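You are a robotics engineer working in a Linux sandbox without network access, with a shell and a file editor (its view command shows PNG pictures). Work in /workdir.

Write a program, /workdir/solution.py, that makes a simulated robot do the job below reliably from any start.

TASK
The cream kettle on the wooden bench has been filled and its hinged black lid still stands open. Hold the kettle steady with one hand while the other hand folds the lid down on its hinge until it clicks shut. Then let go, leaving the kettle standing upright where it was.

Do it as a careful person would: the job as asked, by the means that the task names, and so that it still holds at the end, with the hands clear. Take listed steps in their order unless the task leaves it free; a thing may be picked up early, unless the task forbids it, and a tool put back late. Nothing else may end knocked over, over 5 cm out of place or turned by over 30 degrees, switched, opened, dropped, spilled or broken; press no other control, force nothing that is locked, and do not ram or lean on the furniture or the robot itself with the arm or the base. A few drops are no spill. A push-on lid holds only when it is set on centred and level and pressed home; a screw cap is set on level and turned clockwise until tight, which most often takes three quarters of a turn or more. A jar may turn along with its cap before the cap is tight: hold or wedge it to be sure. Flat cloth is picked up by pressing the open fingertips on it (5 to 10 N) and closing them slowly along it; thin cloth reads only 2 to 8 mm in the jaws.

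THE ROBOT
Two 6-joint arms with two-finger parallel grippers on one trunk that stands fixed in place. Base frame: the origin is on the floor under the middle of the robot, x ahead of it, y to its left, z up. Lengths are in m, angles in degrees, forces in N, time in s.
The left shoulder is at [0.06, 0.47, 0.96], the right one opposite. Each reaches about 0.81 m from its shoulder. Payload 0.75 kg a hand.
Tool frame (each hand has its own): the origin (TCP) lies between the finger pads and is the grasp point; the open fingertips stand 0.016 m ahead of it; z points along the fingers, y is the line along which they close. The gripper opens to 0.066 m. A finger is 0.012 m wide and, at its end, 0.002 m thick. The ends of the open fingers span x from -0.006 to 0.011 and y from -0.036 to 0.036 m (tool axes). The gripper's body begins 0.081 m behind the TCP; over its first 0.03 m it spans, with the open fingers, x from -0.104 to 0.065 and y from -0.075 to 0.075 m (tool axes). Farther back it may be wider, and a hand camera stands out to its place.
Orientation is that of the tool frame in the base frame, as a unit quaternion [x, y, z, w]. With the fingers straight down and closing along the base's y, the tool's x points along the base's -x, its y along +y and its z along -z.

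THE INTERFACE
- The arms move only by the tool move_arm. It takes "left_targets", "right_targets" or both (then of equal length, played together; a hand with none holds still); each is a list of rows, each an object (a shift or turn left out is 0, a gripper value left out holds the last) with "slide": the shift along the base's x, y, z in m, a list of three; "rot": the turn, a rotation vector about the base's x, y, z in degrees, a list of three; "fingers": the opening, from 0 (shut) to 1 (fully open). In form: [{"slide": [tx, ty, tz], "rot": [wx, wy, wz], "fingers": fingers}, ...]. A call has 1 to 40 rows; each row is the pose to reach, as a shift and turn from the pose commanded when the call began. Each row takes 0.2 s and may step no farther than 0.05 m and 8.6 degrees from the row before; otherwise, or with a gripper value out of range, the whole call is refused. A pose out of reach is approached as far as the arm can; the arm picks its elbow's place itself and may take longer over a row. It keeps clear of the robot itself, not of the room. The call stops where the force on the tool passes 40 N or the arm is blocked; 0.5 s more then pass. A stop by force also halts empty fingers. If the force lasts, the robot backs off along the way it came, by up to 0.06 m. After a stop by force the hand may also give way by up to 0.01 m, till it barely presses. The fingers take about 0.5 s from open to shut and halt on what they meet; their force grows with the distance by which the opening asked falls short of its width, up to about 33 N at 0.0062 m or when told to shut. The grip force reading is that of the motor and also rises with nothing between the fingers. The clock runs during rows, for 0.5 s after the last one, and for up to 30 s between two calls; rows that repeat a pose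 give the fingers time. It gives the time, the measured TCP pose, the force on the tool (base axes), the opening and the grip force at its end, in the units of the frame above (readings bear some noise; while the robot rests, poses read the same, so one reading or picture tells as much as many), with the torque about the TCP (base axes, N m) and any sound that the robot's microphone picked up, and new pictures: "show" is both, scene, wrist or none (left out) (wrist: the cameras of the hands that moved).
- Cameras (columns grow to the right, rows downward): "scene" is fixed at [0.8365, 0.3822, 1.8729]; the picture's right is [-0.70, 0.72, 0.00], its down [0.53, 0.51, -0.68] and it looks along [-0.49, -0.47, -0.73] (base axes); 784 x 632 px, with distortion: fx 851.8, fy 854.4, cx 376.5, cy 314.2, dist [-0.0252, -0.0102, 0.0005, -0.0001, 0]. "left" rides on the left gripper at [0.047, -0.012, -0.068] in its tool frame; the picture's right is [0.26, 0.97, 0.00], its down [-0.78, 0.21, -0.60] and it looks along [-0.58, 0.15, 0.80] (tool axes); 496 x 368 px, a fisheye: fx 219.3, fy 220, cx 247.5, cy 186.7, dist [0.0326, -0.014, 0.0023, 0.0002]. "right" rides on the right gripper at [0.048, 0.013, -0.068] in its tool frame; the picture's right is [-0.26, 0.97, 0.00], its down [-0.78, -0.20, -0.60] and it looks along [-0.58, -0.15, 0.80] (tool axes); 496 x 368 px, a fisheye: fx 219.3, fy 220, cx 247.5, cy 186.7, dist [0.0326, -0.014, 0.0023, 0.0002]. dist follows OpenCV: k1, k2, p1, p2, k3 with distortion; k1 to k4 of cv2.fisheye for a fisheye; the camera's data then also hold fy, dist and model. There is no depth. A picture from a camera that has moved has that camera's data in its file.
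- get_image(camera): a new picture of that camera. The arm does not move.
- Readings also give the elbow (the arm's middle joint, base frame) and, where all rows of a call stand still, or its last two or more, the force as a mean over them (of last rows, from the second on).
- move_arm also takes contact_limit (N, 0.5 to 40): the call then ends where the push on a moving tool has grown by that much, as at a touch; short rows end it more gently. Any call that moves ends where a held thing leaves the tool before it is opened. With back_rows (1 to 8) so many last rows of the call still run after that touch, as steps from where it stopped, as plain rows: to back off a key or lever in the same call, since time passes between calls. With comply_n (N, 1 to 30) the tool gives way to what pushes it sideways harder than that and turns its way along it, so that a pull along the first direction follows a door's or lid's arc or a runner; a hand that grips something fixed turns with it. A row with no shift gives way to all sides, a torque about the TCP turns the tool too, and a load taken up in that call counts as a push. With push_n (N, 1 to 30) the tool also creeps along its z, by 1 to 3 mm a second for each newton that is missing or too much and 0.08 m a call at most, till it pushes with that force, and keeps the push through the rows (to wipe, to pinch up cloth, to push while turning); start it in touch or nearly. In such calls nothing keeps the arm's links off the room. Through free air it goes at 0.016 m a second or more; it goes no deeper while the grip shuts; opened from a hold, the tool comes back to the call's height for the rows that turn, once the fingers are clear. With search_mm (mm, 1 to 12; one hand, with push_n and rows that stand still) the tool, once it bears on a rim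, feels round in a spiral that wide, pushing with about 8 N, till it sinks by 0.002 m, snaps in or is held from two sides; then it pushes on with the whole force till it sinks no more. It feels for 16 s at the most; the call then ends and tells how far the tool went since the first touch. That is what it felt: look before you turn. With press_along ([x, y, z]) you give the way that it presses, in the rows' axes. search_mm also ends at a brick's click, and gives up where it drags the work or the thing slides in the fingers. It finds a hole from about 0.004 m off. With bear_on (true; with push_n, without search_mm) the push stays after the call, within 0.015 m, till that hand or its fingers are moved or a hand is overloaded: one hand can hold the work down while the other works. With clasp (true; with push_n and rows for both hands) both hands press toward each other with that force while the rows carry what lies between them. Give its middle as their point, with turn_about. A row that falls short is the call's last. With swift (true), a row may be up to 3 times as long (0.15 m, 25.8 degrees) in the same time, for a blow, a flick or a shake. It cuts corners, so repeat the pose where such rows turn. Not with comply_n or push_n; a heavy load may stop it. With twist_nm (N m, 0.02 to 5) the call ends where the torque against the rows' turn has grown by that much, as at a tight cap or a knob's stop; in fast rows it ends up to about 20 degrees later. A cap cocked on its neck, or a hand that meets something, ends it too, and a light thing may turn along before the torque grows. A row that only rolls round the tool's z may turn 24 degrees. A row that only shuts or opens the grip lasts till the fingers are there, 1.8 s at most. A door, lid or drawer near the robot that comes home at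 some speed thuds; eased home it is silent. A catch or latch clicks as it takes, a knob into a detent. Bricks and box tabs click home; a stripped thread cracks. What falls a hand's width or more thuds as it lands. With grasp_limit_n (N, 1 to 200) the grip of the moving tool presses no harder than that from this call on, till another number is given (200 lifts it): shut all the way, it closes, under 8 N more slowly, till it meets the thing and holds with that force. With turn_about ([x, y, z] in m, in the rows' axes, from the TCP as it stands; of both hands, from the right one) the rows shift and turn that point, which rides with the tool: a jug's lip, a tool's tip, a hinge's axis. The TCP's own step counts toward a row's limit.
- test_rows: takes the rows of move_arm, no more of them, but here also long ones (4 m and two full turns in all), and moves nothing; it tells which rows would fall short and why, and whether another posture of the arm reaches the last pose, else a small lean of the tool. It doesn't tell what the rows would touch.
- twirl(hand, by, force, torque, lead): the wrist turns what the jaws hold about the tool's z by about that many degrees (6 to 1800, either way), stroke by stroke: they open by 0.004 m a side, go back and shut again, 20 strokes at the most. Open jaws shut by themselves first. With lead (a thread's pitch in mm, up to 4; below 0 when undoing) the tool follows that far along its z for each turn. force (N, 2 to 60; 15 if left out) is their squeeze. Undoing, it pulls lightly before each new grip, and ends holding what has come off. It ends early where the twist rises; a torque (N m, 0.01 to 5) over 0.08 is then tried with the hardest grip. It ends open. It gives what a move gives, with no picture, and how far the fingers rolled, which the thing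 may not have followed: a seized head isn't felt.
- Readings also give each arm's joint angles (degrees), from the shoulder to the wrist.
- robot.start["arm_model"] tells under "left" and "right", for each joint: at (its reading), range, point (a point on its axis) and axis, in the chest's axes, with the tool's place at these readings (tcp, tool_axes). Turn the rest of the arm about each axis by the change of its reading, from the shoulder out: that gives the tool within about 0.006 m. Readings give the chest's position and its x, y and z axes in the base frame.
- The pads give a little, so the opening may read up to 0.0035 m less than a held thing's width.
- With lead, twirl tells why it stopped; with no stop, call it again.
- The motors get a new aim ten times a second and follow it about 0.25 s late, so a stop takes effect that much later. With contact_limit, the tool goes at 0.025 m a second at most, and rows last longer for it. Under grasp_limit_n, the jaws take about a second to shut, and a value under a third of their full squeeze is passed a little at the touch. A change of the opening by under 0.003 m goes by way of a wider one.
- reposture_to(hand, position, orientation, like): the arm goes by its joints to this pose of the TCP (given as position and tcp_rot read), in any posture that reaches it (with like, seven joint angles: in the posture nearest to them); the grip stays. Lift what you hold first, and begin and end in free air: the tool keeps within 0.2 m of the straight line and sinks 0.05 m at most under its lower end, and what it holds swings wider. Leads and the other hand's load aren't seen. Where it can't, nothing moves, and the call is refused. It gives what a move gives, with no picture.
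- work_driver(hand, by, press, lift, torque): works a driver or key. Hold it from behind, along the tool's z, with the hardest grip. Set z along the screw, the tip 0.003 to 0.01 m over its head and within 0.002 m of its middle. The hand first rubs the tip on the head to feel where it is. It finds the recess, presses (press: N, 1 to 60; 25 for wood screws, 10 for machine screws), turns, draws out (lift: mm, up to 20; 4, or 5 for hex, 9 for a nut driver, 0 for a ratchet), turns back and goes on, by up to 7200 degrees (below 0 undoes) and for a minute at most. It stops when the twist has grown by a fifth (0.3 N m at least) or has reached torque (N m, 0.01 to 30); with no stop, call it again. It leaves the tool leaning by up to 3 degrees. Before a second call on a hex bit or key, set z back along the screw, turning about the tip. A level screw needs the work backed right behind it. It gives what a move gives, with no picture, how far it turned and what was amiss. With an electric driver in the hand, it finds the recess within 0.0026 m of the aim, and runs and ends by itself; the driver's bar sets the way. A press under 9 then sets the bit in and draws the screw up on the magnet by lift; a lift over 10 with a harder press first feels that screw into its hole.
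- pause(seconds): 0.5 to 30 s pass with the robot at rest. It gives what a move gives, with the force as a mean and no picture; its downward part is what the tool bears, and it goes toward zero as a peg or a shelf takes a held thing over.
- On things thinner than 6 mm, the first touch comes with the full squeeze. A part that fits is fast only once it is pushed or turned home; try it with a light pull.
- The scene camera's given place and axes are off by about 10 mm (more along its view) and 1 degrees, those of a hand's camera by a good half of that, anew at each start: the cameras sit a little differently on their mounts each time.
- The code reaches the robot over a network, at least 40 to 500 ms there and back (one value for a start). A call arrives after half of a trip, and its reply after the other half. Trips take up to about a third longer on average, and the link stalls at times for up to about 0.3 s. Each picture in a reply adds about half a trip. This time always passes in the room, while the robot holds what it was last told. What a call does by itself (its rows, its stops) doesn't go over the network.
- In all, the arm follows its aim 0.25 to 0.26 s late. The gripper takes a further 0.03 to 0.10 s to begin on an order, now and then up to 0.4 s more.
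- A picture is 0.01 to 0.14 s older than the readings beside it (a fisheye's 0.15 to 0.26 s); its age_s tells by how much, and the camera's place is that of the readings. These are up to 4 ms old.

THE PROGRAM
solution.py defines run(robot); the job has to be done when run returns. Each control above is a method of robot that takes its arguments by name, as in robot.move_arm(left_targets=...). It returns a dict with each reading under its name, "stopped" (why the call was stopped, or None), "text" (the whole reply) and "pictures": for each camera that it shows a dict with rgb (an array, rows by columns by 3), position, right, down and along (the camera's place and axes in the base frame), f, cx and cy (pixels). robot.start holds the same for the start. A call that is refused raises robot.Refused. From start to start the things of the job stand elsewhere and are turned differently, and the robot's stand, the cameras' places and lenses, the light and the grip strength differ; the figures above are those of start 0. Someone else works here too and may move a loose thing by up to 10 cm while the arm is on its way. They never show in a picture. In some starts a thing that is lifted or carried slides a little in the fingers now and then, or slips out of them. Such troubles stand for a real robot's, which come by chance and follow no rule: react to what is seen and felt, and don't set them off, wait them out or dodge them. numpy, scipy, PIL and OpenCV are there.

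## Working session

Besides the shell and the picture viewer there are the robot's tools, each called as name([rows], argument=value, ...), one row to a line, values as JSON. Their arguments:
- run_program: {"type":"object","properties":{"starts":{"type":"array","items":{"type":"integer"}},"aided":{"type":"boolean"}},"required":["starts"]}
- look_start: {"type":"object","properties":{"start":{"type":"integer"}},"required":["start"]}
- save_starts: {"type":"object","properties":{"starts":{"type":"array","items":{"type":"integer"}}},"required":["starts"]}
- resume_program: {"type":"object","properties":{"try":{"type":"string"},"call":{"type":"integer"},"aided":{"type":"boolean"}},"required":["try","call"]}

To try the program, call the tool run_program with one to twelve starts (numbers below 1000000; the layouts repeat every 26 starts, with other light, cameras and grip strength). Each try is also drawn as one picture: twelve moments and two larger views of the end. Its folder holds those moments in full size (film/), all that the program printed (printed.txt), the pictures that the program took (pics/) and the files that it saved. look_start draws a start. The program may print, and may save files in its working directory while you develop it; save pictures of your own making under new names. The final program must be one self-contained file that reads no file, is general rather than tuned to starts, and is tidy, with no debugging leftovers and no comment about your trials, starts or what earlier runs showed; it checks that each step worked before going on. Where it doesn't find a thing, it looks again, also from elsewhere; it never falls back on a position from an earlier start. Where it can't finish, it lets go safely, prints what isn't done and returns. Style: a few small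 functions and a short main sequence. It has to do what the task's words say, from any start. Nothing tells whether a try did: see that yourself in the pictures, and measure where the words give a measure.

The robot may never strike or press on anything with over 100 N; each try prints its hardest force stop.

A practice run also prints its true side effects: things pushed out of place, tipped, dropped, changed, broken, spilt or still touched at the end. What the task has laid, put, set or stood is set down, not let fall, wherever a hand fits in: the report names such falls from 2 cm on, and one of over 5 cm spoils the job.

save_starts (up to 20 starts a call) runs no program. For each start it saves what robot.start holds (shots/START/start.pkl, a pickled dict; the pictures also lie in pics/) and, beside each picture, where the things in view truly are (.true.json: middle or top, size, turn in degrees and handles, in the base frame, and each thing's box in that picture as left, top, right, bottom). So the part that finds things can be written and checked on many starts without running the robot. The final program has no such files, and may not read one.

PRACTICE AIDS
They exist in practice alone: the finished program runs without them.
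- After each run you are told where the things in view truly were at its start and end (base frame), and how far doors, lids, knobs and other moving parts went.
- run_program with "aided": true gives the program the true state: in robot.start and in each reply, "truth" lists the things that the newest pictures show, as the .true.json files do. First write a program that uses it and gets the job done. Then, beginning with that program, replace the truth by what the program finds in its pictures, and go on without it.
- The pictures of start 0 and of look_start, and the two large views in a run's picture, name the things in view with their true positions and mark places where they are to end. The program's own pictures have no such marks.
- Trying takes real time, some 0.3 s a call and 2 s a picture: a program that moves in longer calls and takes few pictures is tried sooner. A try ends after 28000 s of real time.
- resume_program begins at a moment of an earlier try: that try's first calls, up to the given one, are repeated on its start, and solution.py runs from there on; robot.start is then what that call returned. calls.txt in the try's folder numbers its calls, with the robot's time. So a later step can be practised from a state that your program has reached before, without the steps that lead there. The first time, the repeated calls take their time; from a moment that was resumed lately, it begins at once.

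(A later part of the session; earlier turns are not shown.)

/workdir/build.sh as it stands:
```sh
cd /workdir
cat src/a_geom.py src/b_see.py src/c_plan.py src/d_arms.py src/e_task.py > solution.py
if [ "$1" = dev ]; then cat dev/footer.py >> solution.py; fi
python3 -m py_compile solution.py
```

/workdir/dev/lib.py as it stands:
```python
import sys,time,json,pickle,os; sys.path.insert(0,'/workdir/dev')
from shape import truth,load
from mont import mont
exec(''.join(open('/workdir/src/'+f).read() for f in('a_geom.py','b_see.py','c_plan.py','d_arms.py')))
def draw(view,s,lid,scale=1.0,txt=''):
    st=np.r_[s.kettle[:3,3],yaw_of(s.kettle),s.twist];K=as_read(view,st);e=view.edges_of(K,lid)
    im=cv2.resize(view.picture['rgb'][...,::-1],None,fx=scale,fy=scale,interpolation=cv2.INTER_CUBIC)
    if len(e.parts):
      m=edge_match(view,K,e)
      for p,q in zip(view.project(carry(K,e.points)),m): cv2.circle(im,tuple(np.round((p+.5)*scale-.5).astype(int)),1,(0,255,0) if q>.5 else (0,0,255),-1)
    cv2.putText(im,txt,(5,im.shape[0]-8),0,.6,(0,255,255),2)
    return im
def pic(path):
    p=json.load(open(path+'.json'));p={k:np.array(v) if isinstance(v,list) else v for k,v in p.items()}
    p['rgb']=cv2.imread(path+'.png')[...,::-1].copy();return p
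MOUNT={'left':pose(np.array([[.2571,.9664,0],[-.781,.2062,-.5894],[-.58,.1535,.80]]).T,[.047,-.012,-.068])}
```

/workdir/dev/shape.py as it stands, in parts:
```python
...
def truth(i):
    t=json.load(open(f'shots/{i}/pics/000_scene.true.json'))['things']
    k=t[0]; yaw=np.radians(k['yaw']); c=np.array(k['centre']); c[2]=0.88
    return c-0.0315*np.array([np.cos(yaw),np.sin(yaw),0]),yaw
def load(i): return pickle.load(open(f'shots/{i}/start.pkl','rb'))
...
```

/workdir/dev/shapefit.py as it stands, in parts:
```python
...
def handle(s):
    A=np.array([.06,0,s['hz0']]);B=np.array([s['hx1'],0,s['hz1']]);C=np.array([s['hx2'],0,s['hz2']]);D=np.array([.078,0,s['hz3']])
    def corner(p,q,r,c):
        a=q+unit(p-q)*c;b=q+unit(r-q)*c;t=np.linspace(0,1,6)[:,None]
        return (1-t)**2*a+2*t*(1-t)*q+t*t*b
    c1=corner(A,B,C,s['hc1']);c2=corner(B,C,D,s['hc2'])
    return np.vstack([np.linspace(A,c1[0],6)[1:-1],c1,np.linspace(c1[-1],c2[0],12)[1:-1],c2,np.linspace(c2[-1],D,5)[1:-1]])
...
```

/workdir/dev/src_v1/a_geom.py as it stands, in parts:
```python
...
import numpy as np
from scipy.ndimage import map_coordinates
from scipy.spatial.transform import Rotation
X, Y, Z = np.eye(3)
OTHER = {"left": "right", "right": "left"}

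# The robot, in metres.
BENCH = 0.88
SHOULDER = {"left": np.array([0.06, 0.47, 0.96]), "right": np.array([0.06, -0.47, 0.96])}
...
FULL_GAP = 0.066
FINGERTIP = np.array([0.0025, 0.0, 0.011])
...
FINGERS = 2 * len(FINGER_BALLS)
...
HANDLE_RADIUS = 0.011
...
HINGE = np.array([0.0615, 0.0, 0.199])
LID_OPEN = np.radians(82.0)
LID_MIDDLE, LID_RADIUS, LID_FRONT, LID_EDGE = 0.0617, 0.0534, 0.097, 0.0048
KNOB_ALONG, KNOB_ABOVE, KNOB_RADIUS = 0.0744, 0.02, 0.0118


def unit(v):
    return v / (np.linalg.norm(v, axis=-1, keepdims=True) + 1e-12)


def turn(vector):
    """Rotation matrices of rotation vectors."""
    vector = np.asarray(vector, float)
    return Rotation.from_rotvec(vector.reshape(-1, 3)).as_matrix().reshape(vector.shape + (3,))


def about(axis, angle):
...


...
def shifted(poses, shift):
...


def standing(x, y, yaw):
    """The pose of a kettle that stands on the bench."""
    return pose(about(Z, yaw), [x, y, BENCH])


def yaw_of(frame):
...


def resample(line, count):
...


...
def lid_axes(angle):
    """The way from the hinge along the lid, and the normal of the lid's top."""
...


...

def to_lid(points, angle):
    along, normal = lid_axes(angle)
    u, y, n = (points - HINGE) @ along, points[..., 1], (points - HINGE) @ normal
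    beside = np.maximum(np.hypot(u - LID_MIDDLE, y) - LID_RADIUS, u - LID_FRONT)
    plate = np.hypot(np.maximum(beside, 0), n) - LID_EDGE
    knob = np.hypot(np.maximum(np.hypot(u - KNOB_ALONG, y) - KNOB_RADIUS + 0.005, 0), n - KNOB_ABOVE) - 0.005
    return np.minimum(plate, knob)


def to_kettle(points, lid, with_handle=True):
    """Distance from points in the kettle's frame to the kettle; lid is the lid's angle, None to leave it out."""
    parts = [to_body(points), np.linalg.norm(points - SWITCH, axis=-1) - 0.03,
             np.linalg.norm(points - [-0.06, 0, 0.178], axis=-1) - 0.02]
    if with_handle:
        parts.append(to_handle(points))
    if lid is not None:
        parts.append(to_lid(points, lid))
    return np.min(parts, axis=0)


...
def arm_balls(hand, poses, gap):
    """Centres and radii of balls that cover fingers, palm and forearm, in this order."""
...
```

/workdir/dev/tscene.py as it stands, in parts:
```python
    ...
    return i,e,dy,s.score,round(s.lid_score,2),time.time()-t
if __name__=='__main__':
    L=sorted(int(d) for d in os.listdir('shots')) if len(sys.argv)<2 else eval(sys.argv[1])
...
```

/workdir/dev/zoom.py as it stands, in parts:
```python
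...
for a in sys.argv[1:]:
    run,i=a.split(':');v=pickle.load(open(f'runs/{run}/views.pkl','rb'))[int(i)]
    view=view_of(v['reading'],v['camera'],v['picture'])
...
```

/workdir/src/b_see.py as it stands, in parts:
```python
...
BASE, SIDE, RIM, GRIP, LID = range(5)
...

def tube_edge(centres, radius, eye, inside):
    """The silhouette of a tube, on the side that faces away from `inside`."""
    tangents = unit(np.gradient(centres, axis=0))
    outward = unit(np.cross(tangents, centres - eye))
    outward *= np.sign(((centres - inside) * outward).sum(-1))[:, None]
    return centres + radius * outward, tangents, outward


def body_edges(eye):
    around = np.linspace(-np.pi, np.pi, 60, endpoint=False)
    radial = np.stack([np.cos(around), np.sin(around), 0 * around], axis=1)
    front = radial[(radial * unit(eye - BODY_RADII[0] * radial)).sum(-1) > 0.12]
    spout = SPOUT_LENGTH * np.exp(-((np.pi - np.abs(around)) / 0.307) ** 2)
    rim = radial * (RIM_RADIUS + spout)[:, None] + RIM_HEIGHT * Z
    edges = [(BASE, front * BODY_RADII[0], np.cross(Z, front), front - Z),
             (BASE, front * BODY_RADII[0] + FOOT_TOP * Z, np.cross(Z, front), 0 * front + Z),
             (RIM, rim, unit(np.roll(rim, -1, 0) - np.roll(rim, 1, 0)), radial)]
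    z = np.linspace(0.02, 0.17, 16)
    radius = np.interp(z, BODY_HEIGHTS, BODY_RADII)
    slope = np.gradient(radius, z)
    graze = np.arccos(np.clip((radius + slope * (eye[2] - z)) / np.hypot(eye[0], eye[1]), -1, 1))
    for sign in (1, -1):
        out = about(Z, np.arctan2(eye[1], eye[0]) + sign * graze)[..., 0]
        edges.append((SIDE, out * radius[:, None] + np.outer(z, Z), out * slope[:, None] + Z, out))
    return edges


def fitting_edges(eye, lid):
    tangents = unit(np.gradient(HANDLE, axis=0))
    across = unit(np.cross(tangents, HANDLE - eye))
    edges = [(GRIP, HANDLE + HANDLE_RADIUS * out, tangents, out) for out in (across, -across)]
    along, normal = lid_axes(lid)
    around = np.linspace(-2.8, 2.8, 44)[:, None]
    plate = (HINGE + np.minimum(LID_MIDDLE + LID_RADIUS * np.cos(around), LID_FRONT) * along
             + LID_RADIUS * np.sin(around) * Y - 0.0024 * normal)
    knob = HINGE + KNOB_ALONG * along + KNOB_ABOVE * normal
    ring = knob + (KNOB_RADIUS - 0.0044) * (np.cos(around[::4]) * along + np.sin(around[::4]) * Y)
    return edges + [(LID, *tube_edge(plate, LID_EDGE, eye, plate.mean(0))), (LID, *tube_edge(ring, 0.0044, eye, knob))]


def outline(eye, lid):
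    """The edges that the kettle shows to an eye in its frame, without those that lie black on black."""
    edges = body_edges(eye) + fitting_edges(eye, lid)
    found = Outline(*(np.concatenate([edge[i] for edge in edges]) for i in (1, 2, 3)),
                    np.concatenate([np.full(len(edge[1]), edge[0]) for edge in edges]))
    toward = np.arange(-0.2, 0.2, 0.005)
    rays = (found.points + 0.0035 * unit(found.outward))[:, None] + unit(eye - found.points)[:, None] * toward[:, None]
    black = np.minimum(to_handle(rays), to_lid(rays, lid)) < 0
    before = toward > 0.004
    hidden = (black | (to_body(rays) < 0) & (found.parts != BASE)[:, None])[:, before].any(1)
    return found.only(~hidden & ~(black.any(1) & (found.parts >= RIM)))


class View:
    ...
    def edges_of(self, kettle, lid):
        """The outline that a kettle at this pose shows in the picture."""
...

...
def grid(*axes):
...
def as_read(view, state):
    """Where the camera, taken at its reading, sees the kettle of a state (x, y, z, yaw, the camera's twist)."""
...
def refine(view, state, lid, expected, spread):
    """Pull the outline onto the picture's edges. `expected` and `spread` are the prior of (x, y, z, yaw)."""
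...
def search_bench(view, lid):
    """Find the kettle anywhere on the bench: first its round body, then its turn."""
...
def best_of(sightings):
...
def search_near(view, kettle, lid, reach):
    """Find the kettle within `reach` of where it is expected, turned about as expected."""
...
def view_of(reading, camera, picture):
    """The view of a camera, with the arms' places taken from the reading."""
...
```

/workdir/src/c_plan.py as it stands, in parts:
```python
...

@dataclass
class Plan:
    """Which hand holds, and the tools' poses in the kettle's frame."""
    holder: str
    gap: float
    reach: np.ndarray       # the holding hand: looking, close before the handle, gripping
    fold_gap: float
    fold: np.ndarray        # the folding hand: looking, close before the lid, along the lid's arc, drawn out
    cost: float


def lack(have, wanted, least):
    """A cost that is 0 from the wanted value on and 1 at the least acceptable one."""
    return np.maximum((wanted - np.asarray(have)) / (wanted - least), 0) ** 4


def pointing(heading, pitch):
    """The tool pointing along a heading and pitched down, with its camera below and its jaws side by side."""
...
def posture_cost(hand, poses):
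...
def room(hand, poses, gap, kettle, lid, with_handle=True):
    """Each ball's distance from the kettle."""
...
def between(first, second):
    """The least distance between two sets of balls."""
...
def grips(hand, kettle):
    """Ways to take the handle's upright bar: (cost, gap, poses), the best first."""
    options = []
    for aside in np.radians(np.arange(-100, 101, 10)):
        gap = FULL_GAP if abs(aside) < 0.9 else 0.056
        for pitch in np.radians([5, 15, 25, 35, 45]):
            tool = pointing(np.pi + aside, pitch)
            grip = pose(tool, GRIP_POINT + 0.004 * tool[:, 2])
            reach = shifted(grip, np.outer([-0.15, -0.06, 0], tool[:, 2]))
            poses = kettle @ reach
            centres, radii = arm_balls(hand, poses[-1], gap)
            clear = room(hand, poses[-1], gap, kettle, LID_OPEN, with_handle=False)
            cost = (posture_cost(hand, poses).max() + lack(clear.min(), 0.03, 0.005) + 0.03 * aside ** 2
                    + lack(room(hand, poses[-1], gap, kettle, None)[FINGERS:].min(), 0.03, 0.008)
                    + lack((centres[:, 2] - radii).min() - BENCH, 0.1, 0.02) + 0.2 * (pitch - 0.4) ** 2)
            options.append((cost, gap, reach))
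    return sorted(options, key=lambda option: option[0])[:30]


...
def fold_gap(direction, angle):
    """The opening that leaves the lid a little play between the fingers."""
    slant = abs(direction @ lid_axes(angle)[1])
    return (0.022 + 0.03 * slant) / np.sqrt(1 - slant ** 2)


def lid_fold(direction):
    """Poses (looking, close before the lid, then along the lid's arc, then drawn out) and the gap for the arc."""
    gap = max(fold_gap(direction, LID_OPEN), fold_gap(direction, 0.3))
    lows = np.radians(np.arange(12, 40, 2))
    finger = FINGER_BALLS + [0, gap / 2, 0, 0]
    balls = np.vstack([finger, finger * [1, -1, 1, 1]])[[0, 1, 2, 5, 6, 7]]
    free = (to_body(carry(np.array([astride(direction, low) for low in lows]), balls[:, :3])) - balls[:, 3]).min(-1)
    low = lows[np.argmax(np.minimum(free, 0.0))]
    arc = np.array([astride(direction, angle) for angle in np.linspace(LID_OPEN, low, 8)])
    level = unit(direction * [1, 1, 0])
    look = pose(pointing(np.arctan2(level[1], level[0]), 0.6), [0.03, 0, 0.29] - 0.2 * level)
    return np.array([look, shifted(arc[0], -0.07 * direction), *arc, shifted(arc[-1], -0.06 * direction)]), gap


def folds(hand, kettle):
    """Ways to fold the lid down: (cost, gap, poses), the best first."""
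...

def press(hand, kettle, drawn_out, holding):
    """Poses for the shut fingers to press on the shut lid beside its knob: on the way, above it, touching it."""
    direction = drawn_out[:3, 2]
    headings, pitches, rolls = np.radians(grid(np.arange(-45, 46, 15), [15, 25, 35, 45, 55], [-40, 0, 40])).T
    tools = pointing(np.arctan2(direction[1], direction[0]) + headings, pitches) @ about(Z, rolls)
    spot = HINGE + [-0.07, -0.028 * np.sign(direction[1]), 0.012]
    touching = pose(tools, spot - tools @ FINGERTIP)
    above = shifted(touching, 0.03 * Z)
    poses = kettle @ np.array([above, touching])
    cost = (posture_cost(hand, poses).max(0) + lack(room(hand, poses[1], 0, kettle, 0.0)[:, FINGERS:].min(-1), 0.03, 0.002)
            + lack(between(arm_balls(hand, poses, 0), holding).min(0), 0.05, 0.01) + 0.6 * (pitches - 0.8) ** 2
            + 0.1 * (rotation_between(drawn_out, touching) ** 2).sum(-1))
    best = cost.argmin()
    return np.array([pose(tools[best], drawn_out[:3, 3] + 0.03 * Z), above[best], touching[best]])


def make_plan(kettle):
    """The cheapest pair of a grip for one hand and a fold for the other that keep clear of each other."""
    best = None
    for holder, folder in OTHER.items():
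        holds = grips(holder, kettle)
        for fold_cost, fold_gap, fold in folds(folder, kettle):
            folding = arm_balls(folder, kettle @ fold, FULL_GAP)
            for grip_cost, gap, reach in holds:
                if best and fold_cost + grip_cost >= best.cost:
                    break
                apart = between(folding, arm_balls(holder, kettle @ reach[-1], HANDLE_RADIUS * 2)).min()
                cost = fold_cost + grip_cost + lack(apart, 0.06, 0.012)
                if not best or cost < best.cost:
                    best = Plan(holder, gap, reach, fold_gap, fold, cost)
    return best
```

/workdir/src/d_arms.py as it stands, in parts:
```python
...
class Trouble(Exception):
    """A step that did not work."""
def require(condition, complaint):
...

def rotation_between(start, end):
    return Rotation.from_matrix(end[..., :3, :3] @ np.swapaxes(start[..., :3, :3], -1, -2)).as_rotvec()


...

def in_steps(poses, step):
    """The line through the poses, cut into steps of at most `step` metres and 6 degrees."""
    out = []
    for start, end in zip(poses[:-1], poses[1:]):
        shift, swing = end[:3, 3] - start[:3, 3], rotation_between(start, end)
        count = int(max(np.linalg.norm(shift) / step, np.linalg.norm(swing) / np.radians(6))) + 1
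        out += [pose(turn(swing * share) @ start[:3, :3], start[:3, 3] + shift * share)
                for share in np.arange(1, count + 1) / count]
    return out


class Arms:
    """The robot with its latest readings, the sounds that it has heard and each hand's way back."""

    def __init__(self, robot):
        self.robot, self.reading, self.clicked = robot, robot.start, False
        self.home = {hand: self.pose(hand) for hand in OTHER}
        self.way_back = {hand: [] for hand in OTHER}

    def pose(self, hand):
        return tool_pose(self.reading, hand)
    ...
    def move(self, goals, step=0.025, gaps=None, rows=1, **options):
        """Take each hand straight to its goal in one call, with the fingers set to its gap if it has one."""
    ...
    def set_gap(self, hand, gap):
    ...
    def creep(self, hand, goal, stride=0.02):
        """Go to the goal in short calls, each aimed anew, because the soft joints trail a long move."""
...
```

View /workdir/dev/m1.png

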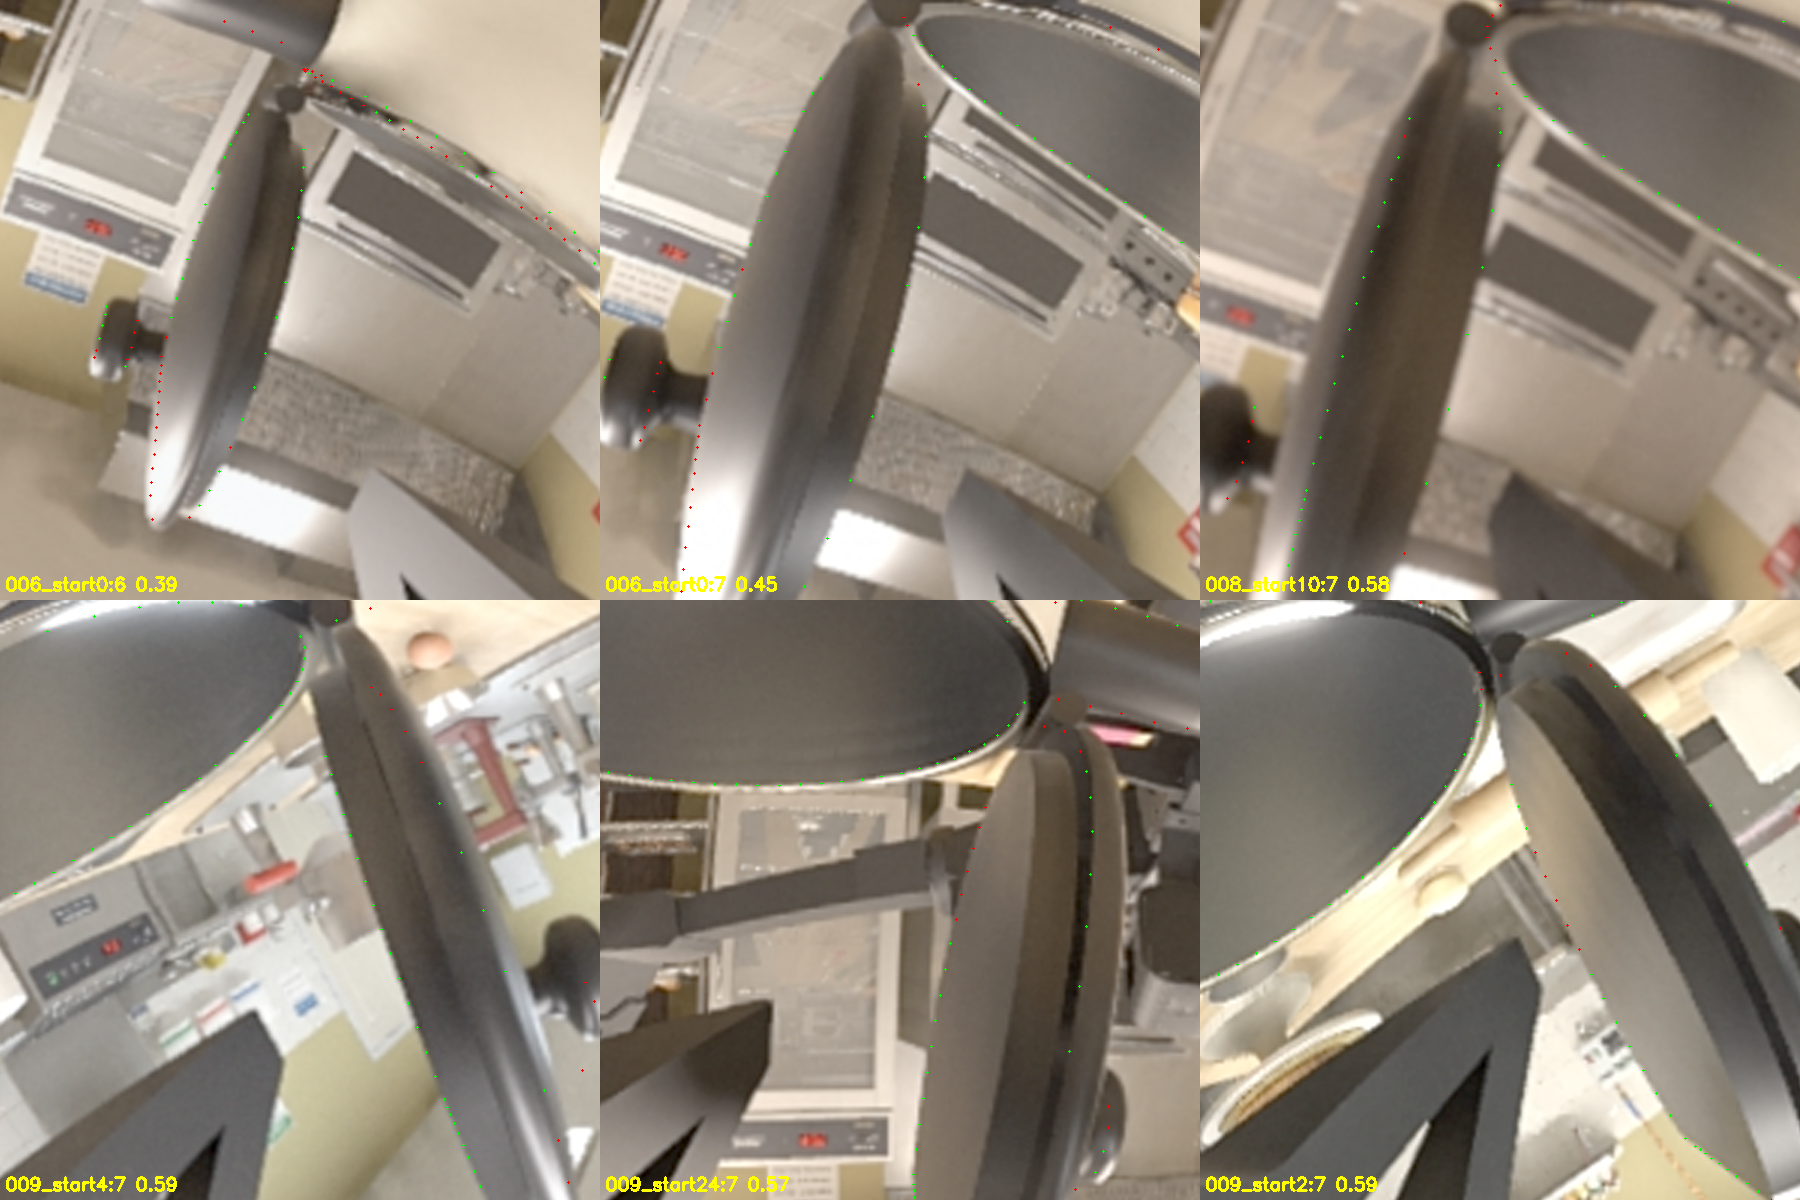

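```bash
cd /workdir && python3 - <<'E'
p='src/b_see.py';s=open(p).read()
a=s.index("def tube_edge");b=s.index("def body_edges")
s=s[:a]+'''def silhouette(points, eye, count):
    """The edge that the convex hull of points shows to the eye."""
    rays, middle = points - eye, points.mean(0)
    ahead = unit(middle - eye)
    flat = rays / (rays @ ahead)[:, None] @ null_space(ahead[None])
    corners = cv2.convexHull(flat.astype(np.float32), returnPoints=False).ravel()
    line = resample(points[np.r_[corners, corners[0]]], count + 1)[:-1]
    tangents = unit(np.roll(line, -1, 0) - np.roll(line, 1, 0))
    outward = unit(np.cross(tangents, line - eye))
    return line, tangents, outward * np.sign(((line - middle) * outward).sum(-1))[:, None]


def lid_solid(profile, middle, lid):
    """Points of a round part of the lid, from its profile and the place of its middle along the lid."""
    along, normal = lid_axes(lid)
    (radius, height), around = np.array(profile).T[..., None, None], np.radians(np.arange(0, 360, 10))[:, None]
    points = (np.minimum(middle + radius * np.cos(around), LID_FRONT) * along + radius * np.sin(around) * Y
              + height * normal)
    return HINGE + points.reshape(-1, 3)


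'''+s[b:]
a=s.index("    along, normal = lid_axes(lid)\n    around = np.linspace(-2.8");b=s.index("def outline")
s=s[:a]+'''    return edges + [(LID, *silhouette(lid_solid(LID_PROFILE, LID_MIDDLE, lid), eye, 50)),
                    (LID, *silhouette(lid_solid(KNOB_PROFILE, KNOB_ALONG, lid), eye, 10))]


'''+s[b:]
open(p,'w').write(s)
p='src/a_geom.py';s=open(p).read()
s=s.replace("from scipy.ndimage","from scipy.linalg import null_space\nfrom scipy.ndimage")
s=s.replace('''LID_MIDDLE, LID_RADIUS, LID_FRONT, LID_EDGE = 0.0617, 0.0534, 0.097, 0.0048
KNOB_ALONG, KNOB_ABOVE, KNOB_RADIUS = 0.0744, 0.02, 0.0118
''','''LID_MIDDLE, LID_FRONT, KNOB_ALONG = 0.0617, 0.1018, 0.0744
# Radius and height above the hinge, from the lid's skirt up to its dome; the same for its knob.
LID_PROFILE = [(0.052, -0.010), (0.058, 0.0), (0.056, 0.0023), (0.05, 0.0045), (0.035, 0.0072), (0.015, 0.0087)]
KNOB_PROFILE = [(0.008, 0.016), (0.0118, 0.02), (0.008, 0.024)]
''')
a=s.index("def to_lid");b=s.index("def to_kettle")
s=s[:a]+'''def to_lid(points, angle):
    along, normal = lid_axes(angle)
    u, y, n = (points - HINGE) @ along, points[..., 1], (points - HINGE) @ normal
    beside = np.maximum(np.hypot(u - LID_MIDDLE, y) - 0.05, u - LID_FRONT + 0.007)
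    plate = np.hypot(np.maximum(beside, 0), n + 0.002) - 0.007
    knob = np.hypot(np.maximum(np.hypot(u - KNOB_ALONG, y) - 0.007, 0), n - 0.02) - 0.0045
    return np.minimum(plate, knob)


'''+s[b:]
open(p,'w').write(s)
E
cat > dev/lidfit.py <<'E'
import lib
from lib import *
import glob
from multiprocessing import Pool
from scipy.optimize import least_squares
cv2.setNumThreads(1)
D=[]
for run in sorted(glob.glob('runs/*')):
    if not os.path.exists(run+'/views.pkl'): continue
    V=pickle.load(open(run+'/views.pkl','rb'))
    for i,v in enumerate(V):
        if not v['calls'] or i in(1,4): continue
        name,a,k,s,K=max(v['calls'],key=lambda c:c[3]['score']);lid=[x for x in a if isinstance(x,float)][0]
        view=view_of(v['reading'],v['camera'],v['picture']);st=np.r_[s['kettle'][:3,3],yaw_of(s['kettle']),s['twist']]
        if (view.edges_of(as_read(view,st),lid).parts==LID).sum()>12: D.append((run,i,view,st,lid))
names='mid front knobu R n0 dome skr skn kr kn kh'.split()
x0=np.array([61.7,101.8,74.4,58,0,9,52,-10,11.8,20,4.])
def setp(x):
    mid,front,ku,R,n0,dome,skr,skn,kr,kn,kh=x/1000
    lib.LID_MIDDLE,lib.LID_FRONT,lib.KNOB_ALONG=mid,front,ku
    lib.LID_PROFILE=[(skr,skn)]+[(R*np.cos(t),n0+dome*np.sin(t)) for t in np.radians([-20,0,20,40,60,80])]
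    lib.KNOB_PROFILE=[(kr*np.cos(t),kn+kh*np.sin(t)) for t in np.radians([-45,0,45])]
def one(a):
    j,x=a;setp(x);run,i,view,st,lid=D[j]
    s=refine(view,st,lid,st[:4],[.02,.02,.02,.03]);return s.score,s.lid_score
if __name__=='__main__':
    P=Pool(2)
    def f(x): 
        R=np.array(P.map(one,[(j,x) for j in range(len(D))]));return R.mean(0)
    x=np.array(eval(sys.argv[1])) if len(sys.argv)>1 else x0.copy();best=f(x);print(len(D),best,flush=True)
    for step in(1.6,.8,.5):
        for k in range(len(x)):
            for sg in(1,-1):
                moved=False
                while True:
                    y=x.copy();y[k]+=sg*step;r=f(y)
                    if r[0]>best[0]+3e-4: x,best,moved=y,r,True
                    else: break
                if moved: break
        print(step,best,x.round(1).tolist(),flush=True)
E
time OMP_NUM_THREADS=1 timeout 570 python3 dev/lidfit.py
```

```text
62 [0.61935755 0.53868204]
1.6 [0.63493644 0.58363721] [60.1, 100.2, 74.4, 58.0, -1.6, 7.4, 47.2, -10.0, 11.8, 20.0, 4.0]
0.8 [0.63861307 0.58984322] [60.1, 100.2, 74.4, 58.8, -1.6, 6.6, 48.0, -10.0, 11.8, 20.0, 4.0]
0.5 [0.63861307 0.58984322] [60.1, 100.2, 74.4, 58.8, -1.6, 6.6, 48.0, -10.0, 11.8, 20.0, 4.0]
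real	2m44.254s
user	5m9.552s
sys	0m0.926s
```

```bash
cd /workdir && python3 - <<'E'
import numpy as np
R,n0,d=58.8,-1.6,6.6
print([(round(R*np.cos(t)/1000,4),round((n0+d*np.sin(t))/1000,4)) for t in np.radians([-20,0,20,40,60,80])])
p='src/a_geom.py';s=open(p).read()
s=s.replace("0.0617, 0.1018, 0.0744","0.0601, 0.1002, 0.0744")
s=s.replace("[(0.052, -0.010), (0.058, 0.0), (0.056, 0.0023), (0.05, 0.0045), (0.035, 0.0072), (0.015, 0.0087)]","[(0.048, -0.01), (0.0588, -0.0016), (0.0553, 0.0007), (0.045, 0.0026), (0.0294, 0.0041), (0.01, 0.0049)]")
s=s.replace("[(0.008, 0.016), (0.0118, 0.02), (0.008, 0.024)]","[(0.0083, 0.0172), (0.0118, 0.02), (0.0083, 0.0228)]")
open(p,'w').write(s)
E
OMP_NUM_THREADS=1 python3 dev/zoom.py 006_start0:6 006_start0:7 008_start10:7 009_start4:7 009_start24:6 009_start2:6
```

```text
[(np.float64(0.0553), np.float64(-0.0039)), (np.float64(0.0588), np.float64(-0.0016)), (np.float64(0.0553), np.float64(0.0007)), (np.float64(0.045), np.float64(0.0026)), (np.float64(0.0294), np.float64(0.0041)), (np.float64(0.0102), np.float64(0.0049))]
```

View /workdir/dev/m1.png

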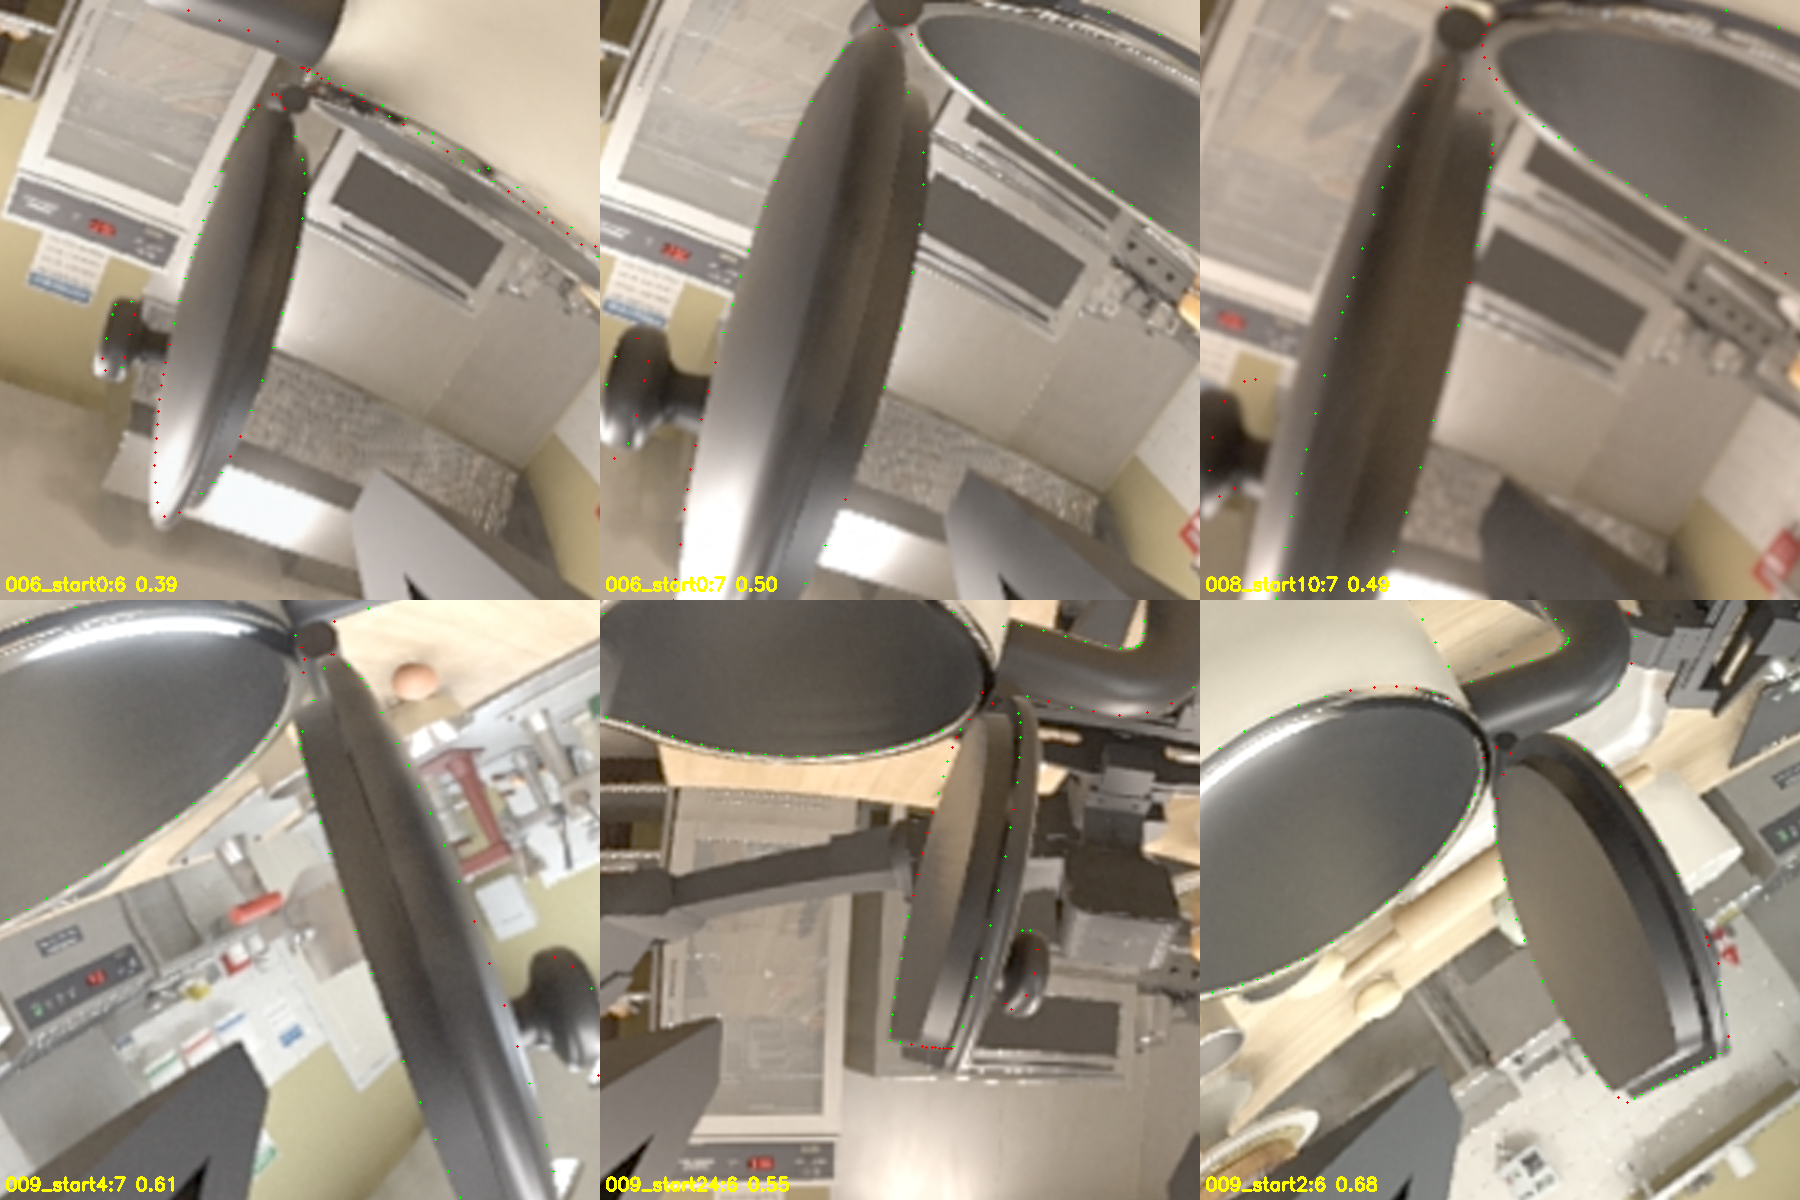

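```bash
cd /workdir && python3 - <<'E'
p='src/c_plan.py';s=open(p).read()
a=s.index("@dataclass\nclass Plan");b=s.index("def lack")
s=s[:a]+'''@dataclass
class Plan:
    """Which hand does what, with the jaws' openings and the tools' poses in the kettle's frame."""
    holder: str
    folder: str
    reach_gap: float
    fold_gap: float
    reach: np.ndarray       # the holding hand: waiting, twice on the way, at the handle
    fold: np.ndarray        # the folding hand: waiting, close before the lid, then along the lid's arc


'''+s[b:]
s=s.replace("np.outer([-0.15, -0.06, 0], tool[:, 2])","np.outer([-0.15, -0.1, -0.055, 0], tool[:, 2])")
s=s.replace("(0.022 + 0.03 * slant)","(0.026 + 0.022 * slant)")
s=s.replace('''    """Poses (looking, close before the lid, then along the lid's arc, then drawn out) and the gap for the arc."""''','''    """Poses (waiting, close before the lid, then along its arc till a finger nears the rim) and the arc's gap."""''')
s=s.replace("return np.array([look, shifted(arc[0], -0.07 * direction), *arc, shifted(arc[-1], -0.06 * direction)]), gap","return np.array([look, shifted(arc[0], 0.03 * Z - 0.065 * level), *arc]), gap")
a=s.index("def press(");b=s.index("def make_plan")
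s=s[:a]+'''def press_poses(plan, kettle):
    """Poses for the shut fingers to press on the lid beside its knob: on the way, above it, touching it."""
    hand, drawn_out = plan.folder, backed_off(plan.fold[-1])
    direction = drawn_out[:3, 2]
    headings, pitches, rolls = np.radians(grid(np.arange(-45, 46, 15), [15, 25, 35, 45, 55], [-40, 0, 40])).T
    tools = pointing(np.arctan2(direction[1], direction[0]) + headings, pitches) @ about(Z, rolls)
    spot = HINGE + [-0.07, -0.028 * np.sign(direction[1]), 0.011]
    touching = pose(tools, spot - tools @ FINGERTIP)
    above = shifted(touching, 0.03 * Z)
    poses = kettle @ np.array([above, touching])
    holding = arm_balls(plan.holder, kettle @ plan.reach[-1], 2 * HANDLE_RADIUS)
    cost = (posture_cost(hand, poses).max(0) + 0.6 * (pitches - 0.8) ** 2
            + lack(room(hand, poses[1], 0, kettle, LID_SHUT)[:, FINGERS:].min(-1), 0.03, 0.002)
            + lack(between(arm_balls(hand, poses, 0), holding).min(0), 0.05, 0.01)
            + 0.1 * (rotation_between(drawn_out, touching) ** 2).sum(-1))
    best = cost.argmin()
    return np.array([pose(tools[best], drawn_out[:3, 3] + 0.03 * Z), above[best], touching[best]])


'''+'''def make_plan(kettle):
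    """The cheapest pair of a grip for one hand and a fold for the other that keep clear of each other."""
    best, least = None, np.inf
    for holder, folder in OTHER.items():
        holds = grips(holder, kettle)
        for fold_cost, narrow, fold in folds(folder, kettle):
            folding = arm_balls(folder, kettle @ fold, FULL_GAP)
            for grip_cost, gap, reach in holds:
                if fold_cost + grip_cost >= least:
                    break
                apart = between(folding, arm_balls(holder, kettle @ reach[-1], 2 * HANDLE_RADIUS)).min()
                cost = fold_cost + grip_cost + lack(apart, 0.06, 0.012)
                if cost < least:
                    best, least = Plan(holder, folder, gap, narrow, reach, fold), cost
    if best: best.cost = least
    return best
'''
open(p,'w').write(s)

p='src/a_geom.py';s=open(p).read()
s=s.replace("LID_OPEN = np.radians(82.0)","LID_OPEN, LID_SHUT = np.radians(82.0), 0.0")
s=s.replace('''def standing(''','''def backed_off(tool):
    """The tool drawn back along its fingers, out of whatever stood between them."""
    return shifted(tool, -0.06 * tool[:3, 2])


def rotation_between(start, end):
    return Rotation.from_matrix(end[..., :3, :3] @ np.swapaxes(start[..., :3, :3], -1, -2)).as_rotvec()


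def distance(first, second):
    return np.linalg.norm(first[:3, 3] - second[:3, 3])


def standing(''')
open(p,'w').write(s)

p='src/d_arms.py';s=open(p).read()
a=s.index("def rotation_between");b=s.index("def in_steps")
s=s[:a]+s[b:]
s=s.replace("        self.way_back = {hand: [] for hand in OTHER}\n","        self.exits = {}     # for each hand near the kettle: where it waited, and the gap that frees it if it grips\n")
s=s.replace('''"""The robot with its latest readings, the sounds that it has heard and each hand's way back."""''','''"""The robot with its latest readings and whether it has heard the lid's click."""''')
open(p,'w').write(s)
E
cat > src/e_task.py <<'E'


# ---------------------------------------------------------------- the job

def expected_lid(arms):
    return LID_SHUT if arms.clicked else LID_OPEN


def aimed(sighting, poses):
    """Poses in the kettle's frame as the hand that made the sighting has to read them."""
    poses = sighting.kettle @ poses
    return pose(turn(-sighting.twist) @ poses[..., :3, :3], poses[..., :3, 3])


def find_kettle(arms):
    """Search the bench with the scene camera; failing that, raise the hands in turn and use their cameras too."""
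    seen = search_bench(arms.view("scene"), expected_lid(arms))
    for hand, side in (("left", 1), ("right", -1)):
        if seen.score < SURE:
            arms.move({hand: pose(about(Z, -side * np.pi / 3) @ about(Y, 0.95 * np.pi), [0.3, side * 0.38, 1.24])})
            seen = best_of(search_bench(arms.view(camera), expected_lid(arms)) for camera in ("scene", hand))
    require(seen.score >= SURE, "the kettle is not to be seen")
    return seen.kettle


def look(arms, hand, kettle, lids, reach):
    """The kettle as a hand's camera sees it; where it is in doubt, the hand rises a little and looks again."""
    for rise in (0.0, 0.025):
        if rise:
            arms.move({hand: shifted(arms.pose(hand), rise * Z)})
        view = arms.view(hand)
        sightings = [search_near(view, kettle, lid, reach) for lid in lids]
        seen = sightings[0] if sightings[0].lid_score > LID_SHOWS else best_of(sightings)
        if seen.score >= SURE:
            return seen
    raise Trouble(f"the {hand} hand does not find the kettle where it was")


def get_ready(arms, plan, kettle):
    """Bring both hands to where they wait and look, and make sure that the kettle has not been moved meanwhile."""
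    arms.move({plan.holder: kettle @ plan.reach[0], plan.folder: kettle @ plan.fold[0]},
              gaps={plan.holder: plan.reach_gap, plan.folder: FULL_GAP})
    seen = search_bench(arms.view("scene"), expected_lid(arms))
    require(seen.score < SURE or stands_as(seen.kettle, kettle), "the kettle has been moved")


def stands_as(kettle, before):
    return distance(kettle, before) < 0.035 and np.linalg.norm(rotation_between(before, kettle)) < np.radians(8)


def take_handle(arms, plan, kettle):
    """Close in on the handle, looking before each step, and grip it."""
    hand = plan.holder
    arms.exits[hand] = arms.pose(hand), plan.reach_gap
    for goal, reach, stride in zip(plan.reach[1:], (0.07, 0.025, 0.02), (0.06, 0.06, 0.02)):
        seen = look(arms, hand, kettle, [expected_lid(arms)], reach)
        kettle = seen.kettle
        arms.creep(hand, aimed(seen, goal), stride)
    arms.set_gap(hand, 0)
    require_hold(arms, plan)


def require_hold(arms, plan):
    require(abs(arms.gap(plan.holder) - 2 * HANDLE_RADIUS) < 0.012, "the handle is not between the fingers")


def fold_lid(arms, plan, seen):
    """Take the lid's edge loosely between the fingers, lead it down along its arc and slide out of the last gap."""
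    hand = plan.folder
    arms.creep(hand, aimed(seen, plan.fold[1]), 0.05)
    closer = search_near(arms.view(hand), seen.kettle, LID_OPEN, 0.03)
    seen = closer if closer.score > 0.75 * SURE else seen
    arms.creep(hand, aimed(seen, plan.fold[2]))
    arms.creep(hand, aimed(seen, plan.fold[3]), 0.006)
    arms.set_gap(hand, plan.fold_gap)
    require_hold(arms, plan)
    for goal in aimed(seen, plan.fold[4:]):
        arms.move({hand: goal}, 0.006)
    arms.creep(hand, backed_off(aimed(seen, plan.fold[-1])), 0.016)
    return seen


def press_lid(arms, plan, kettle, seen):
    """Press lightly on the lowered lid, and harder if its catch has not clicked yet."""
    hand = plan.folder
    aside, above, touching = aimed(seen, press_poses(plan, kettle))
    arms.move({hand: aside}, 0.015, gaps={hand: 0})
    arms.creep(hand, above, 0.05)
    arms.creep(hand, shifted(touching, 0.014 * Z))
    for force in (4, 10, 16):
        require_hold(arms, plan)
        arms.move({hand: arms.pose(hand)}, rows=15, push_n=force, press_along=[0, 0, -1])
        print("pressed", (arms.pose(hand) - touching)[:3, 3].round(4))
        if arms.clicked:
            break
    arms.creep(hand, above)


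def check_lid_down(arms, plan, kettle):
    """Return the folding hand to where it waited and see from there that the lid is down."""
    arms.move({plan.folder: arms.exits[plan.folder][0]})
    seen = look(arms, plan.folder, kettle, [LID_OPEN, LID_SHUT], 0.07)
    require(seen.lid == LID_SHUT, "the lid still stands open")


def shut_lid(arms):
    """One attempt at the job up to the click. Gives the kettle's place; the holding hand is still at the handle."""
    kettle = find_kettle(arms)
    plan = make_plan(kettle)
    require(plan, "the kettle stands out of reach")
    get_ready(arms, plan, kettle)
    take_handle(arms, plan, kettle)
    arms.exits[plan.folder] = arms.pose(plan.folder), None
    seen = look(arms, plan.folder, kettle, [LID_OPEN, LID_SHUT], 0.07)
    if seen.lid == LID_OPEN:
        seen = fold_lid(arms, plan, seen)
        if not arms.clicked:
            check_lid_down(arms, plan, seen.kettle)
    press_lid(arms, plan, kettle, seen)
    check_lid_down(arms, plan, seen.kettle)
    require(arms.clicked, "the lid is down but has not clicked")
    return kettle


def withdraw(arms, hand):
    """Free a hand, back it out along its fingers and return it to where it waited."""
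    waited, gap = arms.exits[hand]
    if gap:
        arms.set_gap(hand, gap)
    if distance(arms.pose(hand), waited) > 0.05:
        arms.creep(hand, backed_off(arms.pose(hand)))
    arms.move({hand: waited})


def let_go(arms):
    """Withdraw the hands, the folding one first, and take them home. Gives whether both are clear."""
    for hand in reversed(list(arms.exits)):
        if any(arms.tried(withdraw, arms, hand) for _ in range(3)):
            del arms.exits[hand]
    free = {hand: home for hand, home in arms.home.items() if hand not in arms.exits}
    return bool(free) and any(arms.tried(arms.move, free) for _ in range(2)) and not arms.exits


def run(robot):
    arms = Arms(robot)
    for _ in range(ATTEMPTS):
        try:
            kettle = shut_lid(arms)
        except (Trouble, robot.Refused) as trouble:
            kettle = print(f"Trouble: {trouble}.")
        if not let_go(arms):
            return print("Not done: a hand could not be drawn clear" + ("." if arms.clicked else ", nor the lid shut."))
        if kettle is not None:
            seen = search_bench(arms.view("scene"), LID_SHUT)
            in_place = seen.score >= SURE and stands_as(seen.kettle, kettle)
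            return print("Done: the lid is shut." if in_place else "The lid is shut; the kettle is not seen where it was.")
    print("Not done: the lid is not known to be shut.")
E
cat >> src/d_arms.py <<'E'

    def tried(self, step, *arguments):
        """Run a step and give whether it worked."""
        try:
            step(*arguments)
        except (Trouble, self.robot.Refused) as trouble:
            print(f"Trouble: {trouble}.")
            return False
        return True
E
python3 - <<'E'
p='/workdir/src/a_geom.py';s=open(p).read()
s=s.replace('''OTHER = {"left": "right", "right": "left"}
''','''OTHER = {"left": "right", "right": "left"}
ATTEMPTS = 4
SURE, LID_SHOWS = 0.45, 0.35    # shares of the kettle's and of the open lid's outline that must lie on edges
''')
open(p,'w').write(s)
E
sh build.sh dev
cat > dev/tlow.py <<'E'
from lib import *
from multiprocessing import Pool
def one(i):
    o,yaw=truth(i);K=standing(o[0],o[1],yaw);p=make_plan(K)
    HOME=pose(about(Y,np.pi),[0.3,SHOULDER[p.holder][1],1.1575])
    P=np.array(in_steps([HOME,*(K@p.reach)],.02));c,r=arm_balls(p.holder,P,.066);low=c[...,2]-r-BENCH
    z=p.reach[-1][:3,2];zf=p.fold[2][:3,2]
    return f"{i:2d} c={p.cost:.2f} aside={np.degrees(np.arctan2(-z[1],-z[0])):4.0f} fpitch={np.degrees(np.arcsin(-zf[2])):3.0f} gap={p.fold_gap:.3f} low beyond x: "+' '.join(f"{x}:{np.where(c[...,0]+.7*r>x,low,1).min():.3f}" for x in(.56,.6,.64,.68))
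if __name__=='__main__': print('\n'.join(Pool(2).map(one,range(26))))
E
OMP_NUM_THREADS=1 python3 dev/tlow.py
```

```text
 0 c=0.01 aside=  -0 fpitch=  5 gap=0.028 low beyond x: 0.56:1.000 0.6:1.000 0.64:1.000 0.68:1.000
 1 c=0.12 aside=  -0 fpitch= 25 gap=0.038 low beyond x: 0.56:0.102 0.6:0.122 0.64:1.000 0.68:1.000
 2 c=0.47 aside=  -0 fpitch= 25 gap=0.041 low beyond x: 0.56:1.000 0.6:1.000 0.64:1.000 0.68:1.000
 3 c=0.38 aside=  70 fpitch= 25 gap=0.041 low beyond x: 0.56:0.077 0.6:0.108 0.64:1.000 0.68:1.000
 4 c=0.03 aside=  10 fpitch= 15 gap=0.033 low beyond x: 0.56:1.000 0.6:1.000 0.64:1.000 0.68:1.000
 5 c=0.09 aside=  -0 fpitch= 25 gap=0.036 low beyond x: 0.56:1.000 0.6:1.000 0.64:1.000 0.68:1.000
 6 c=0.03 aside=  10 fpitch= 15 gap=0.033 low beyond x: 0.56:1.000 0.6:1.000 0.64:1.000 0.68:1.000
 7 c=0.08 aside=  10 fpitch= 25 gap=0.038 low beyond x: 0.56:1.000 0.6:1.000 0.64:1.000 0.68:1.000
 8 c=0.15 aside=  -0 fpitch= 25 gap=0.038 low beyond x: 0.56:1.000 0.6:1.000 0.64:1.000 0.68:1.000
 9 c=0.86 aside=  10 fpitch= 25 gap=0.041 low beyond x: 0.56:0.169 0.6:1.000 0.64:1.000 0.68:1.000
10 c=0.01 aside=  -0 fpitch= -5 gap=0.029 low beyond x: 0.56:1.000 0.6:1.000 0.64:1.000 0.68:1.000
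11 c=0.10 aside= -20 fpitch= 25 gap=0.038 low beyond x: 0.56:1.000 0.6:1.000 0.64:1.000 0.68:1.000
12 c=0.08 aside=  -0 fpitch= 25 gap=0.038 low beyond x: 0.56:1.000 0.6:1.000 0.64:1.000 0.68:1.000
13 c=0.42 aside=  10 fpitch= 25 gap=0.041 low beyond x: 0.56:0.108 0.6:0.169 0.64:1.000 0.68:1.000
14 c=0.01 aside=  -0 fpitch= -5 gap=0.029 low beyond x: 0.56:1.000 0.6:1.000 0.64:1.000 0.68:1.000
15 c=0.42 aside=  -0 fpitch= 25 gap=0.045 low beyond x: 0.56:1.000 0.6:1.000 0.64:1.000 0.68:1.000
16 c=0.26 aside=  -0 fpitch= 25 gap=0.041 low beyond x: 0.56:1.000 0.6:1.000 0.64:1.000 0.68:1.000
17 c=0.09 aside=  20 fpitch= 25 gap=0.037 low beyond x: 0.56:1.000 0.6:1.000 0.64:1.000 0.68:1.000
18 c=0.01 aside=  10 fpitch=  5 gap=0.028 low beyond x: 0.56:1.000 0.6:1.000 0.64:1.000 0.68:1.000
19 c=0.01 aside=  -0 fpitch=  5 gap=0.028 low beyond x: 0.56:1.000 0.6:1.000 0.64:1.000 0.68:1.000
20 c=0.01 aside=  -0 fpitch=  5 gap=0.028 low beyond x: 0.56:1.000 0.6:1.000 0.64:1.000 0.68:1.000
21 c=0.74 aside=  30 fpitch= 25 gap=0.045 low beyond x: 0.56:0.108 0.6:1.000 0.64:1.000 0.68:1.000
22 c=0.19 aside= -20 fpitch= 25 gap=0.041 low beyond x: 0.56:0.077 0.6:0.105 0.64:1.000 0.68:1.000
23 c=0.01 aside=  -0 fpitch=  5 gap=0.028 low beyond x: 0.56:1.000 0.6:1.000 0.64:1.000 0.68:1.000
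24 c=0.74 aside= -80 fpitch= 25 gap=0.036 low beyond x: 0.56:0.062 0.6:0.092 0.64:0.133 0.68:1.000
25 c=0.04 aside=  20 fpitch= 25 gap=0.034 low beyond x: 0.56:1.000 0.6:1.000 0.64:1.000 0.68:1.000
```

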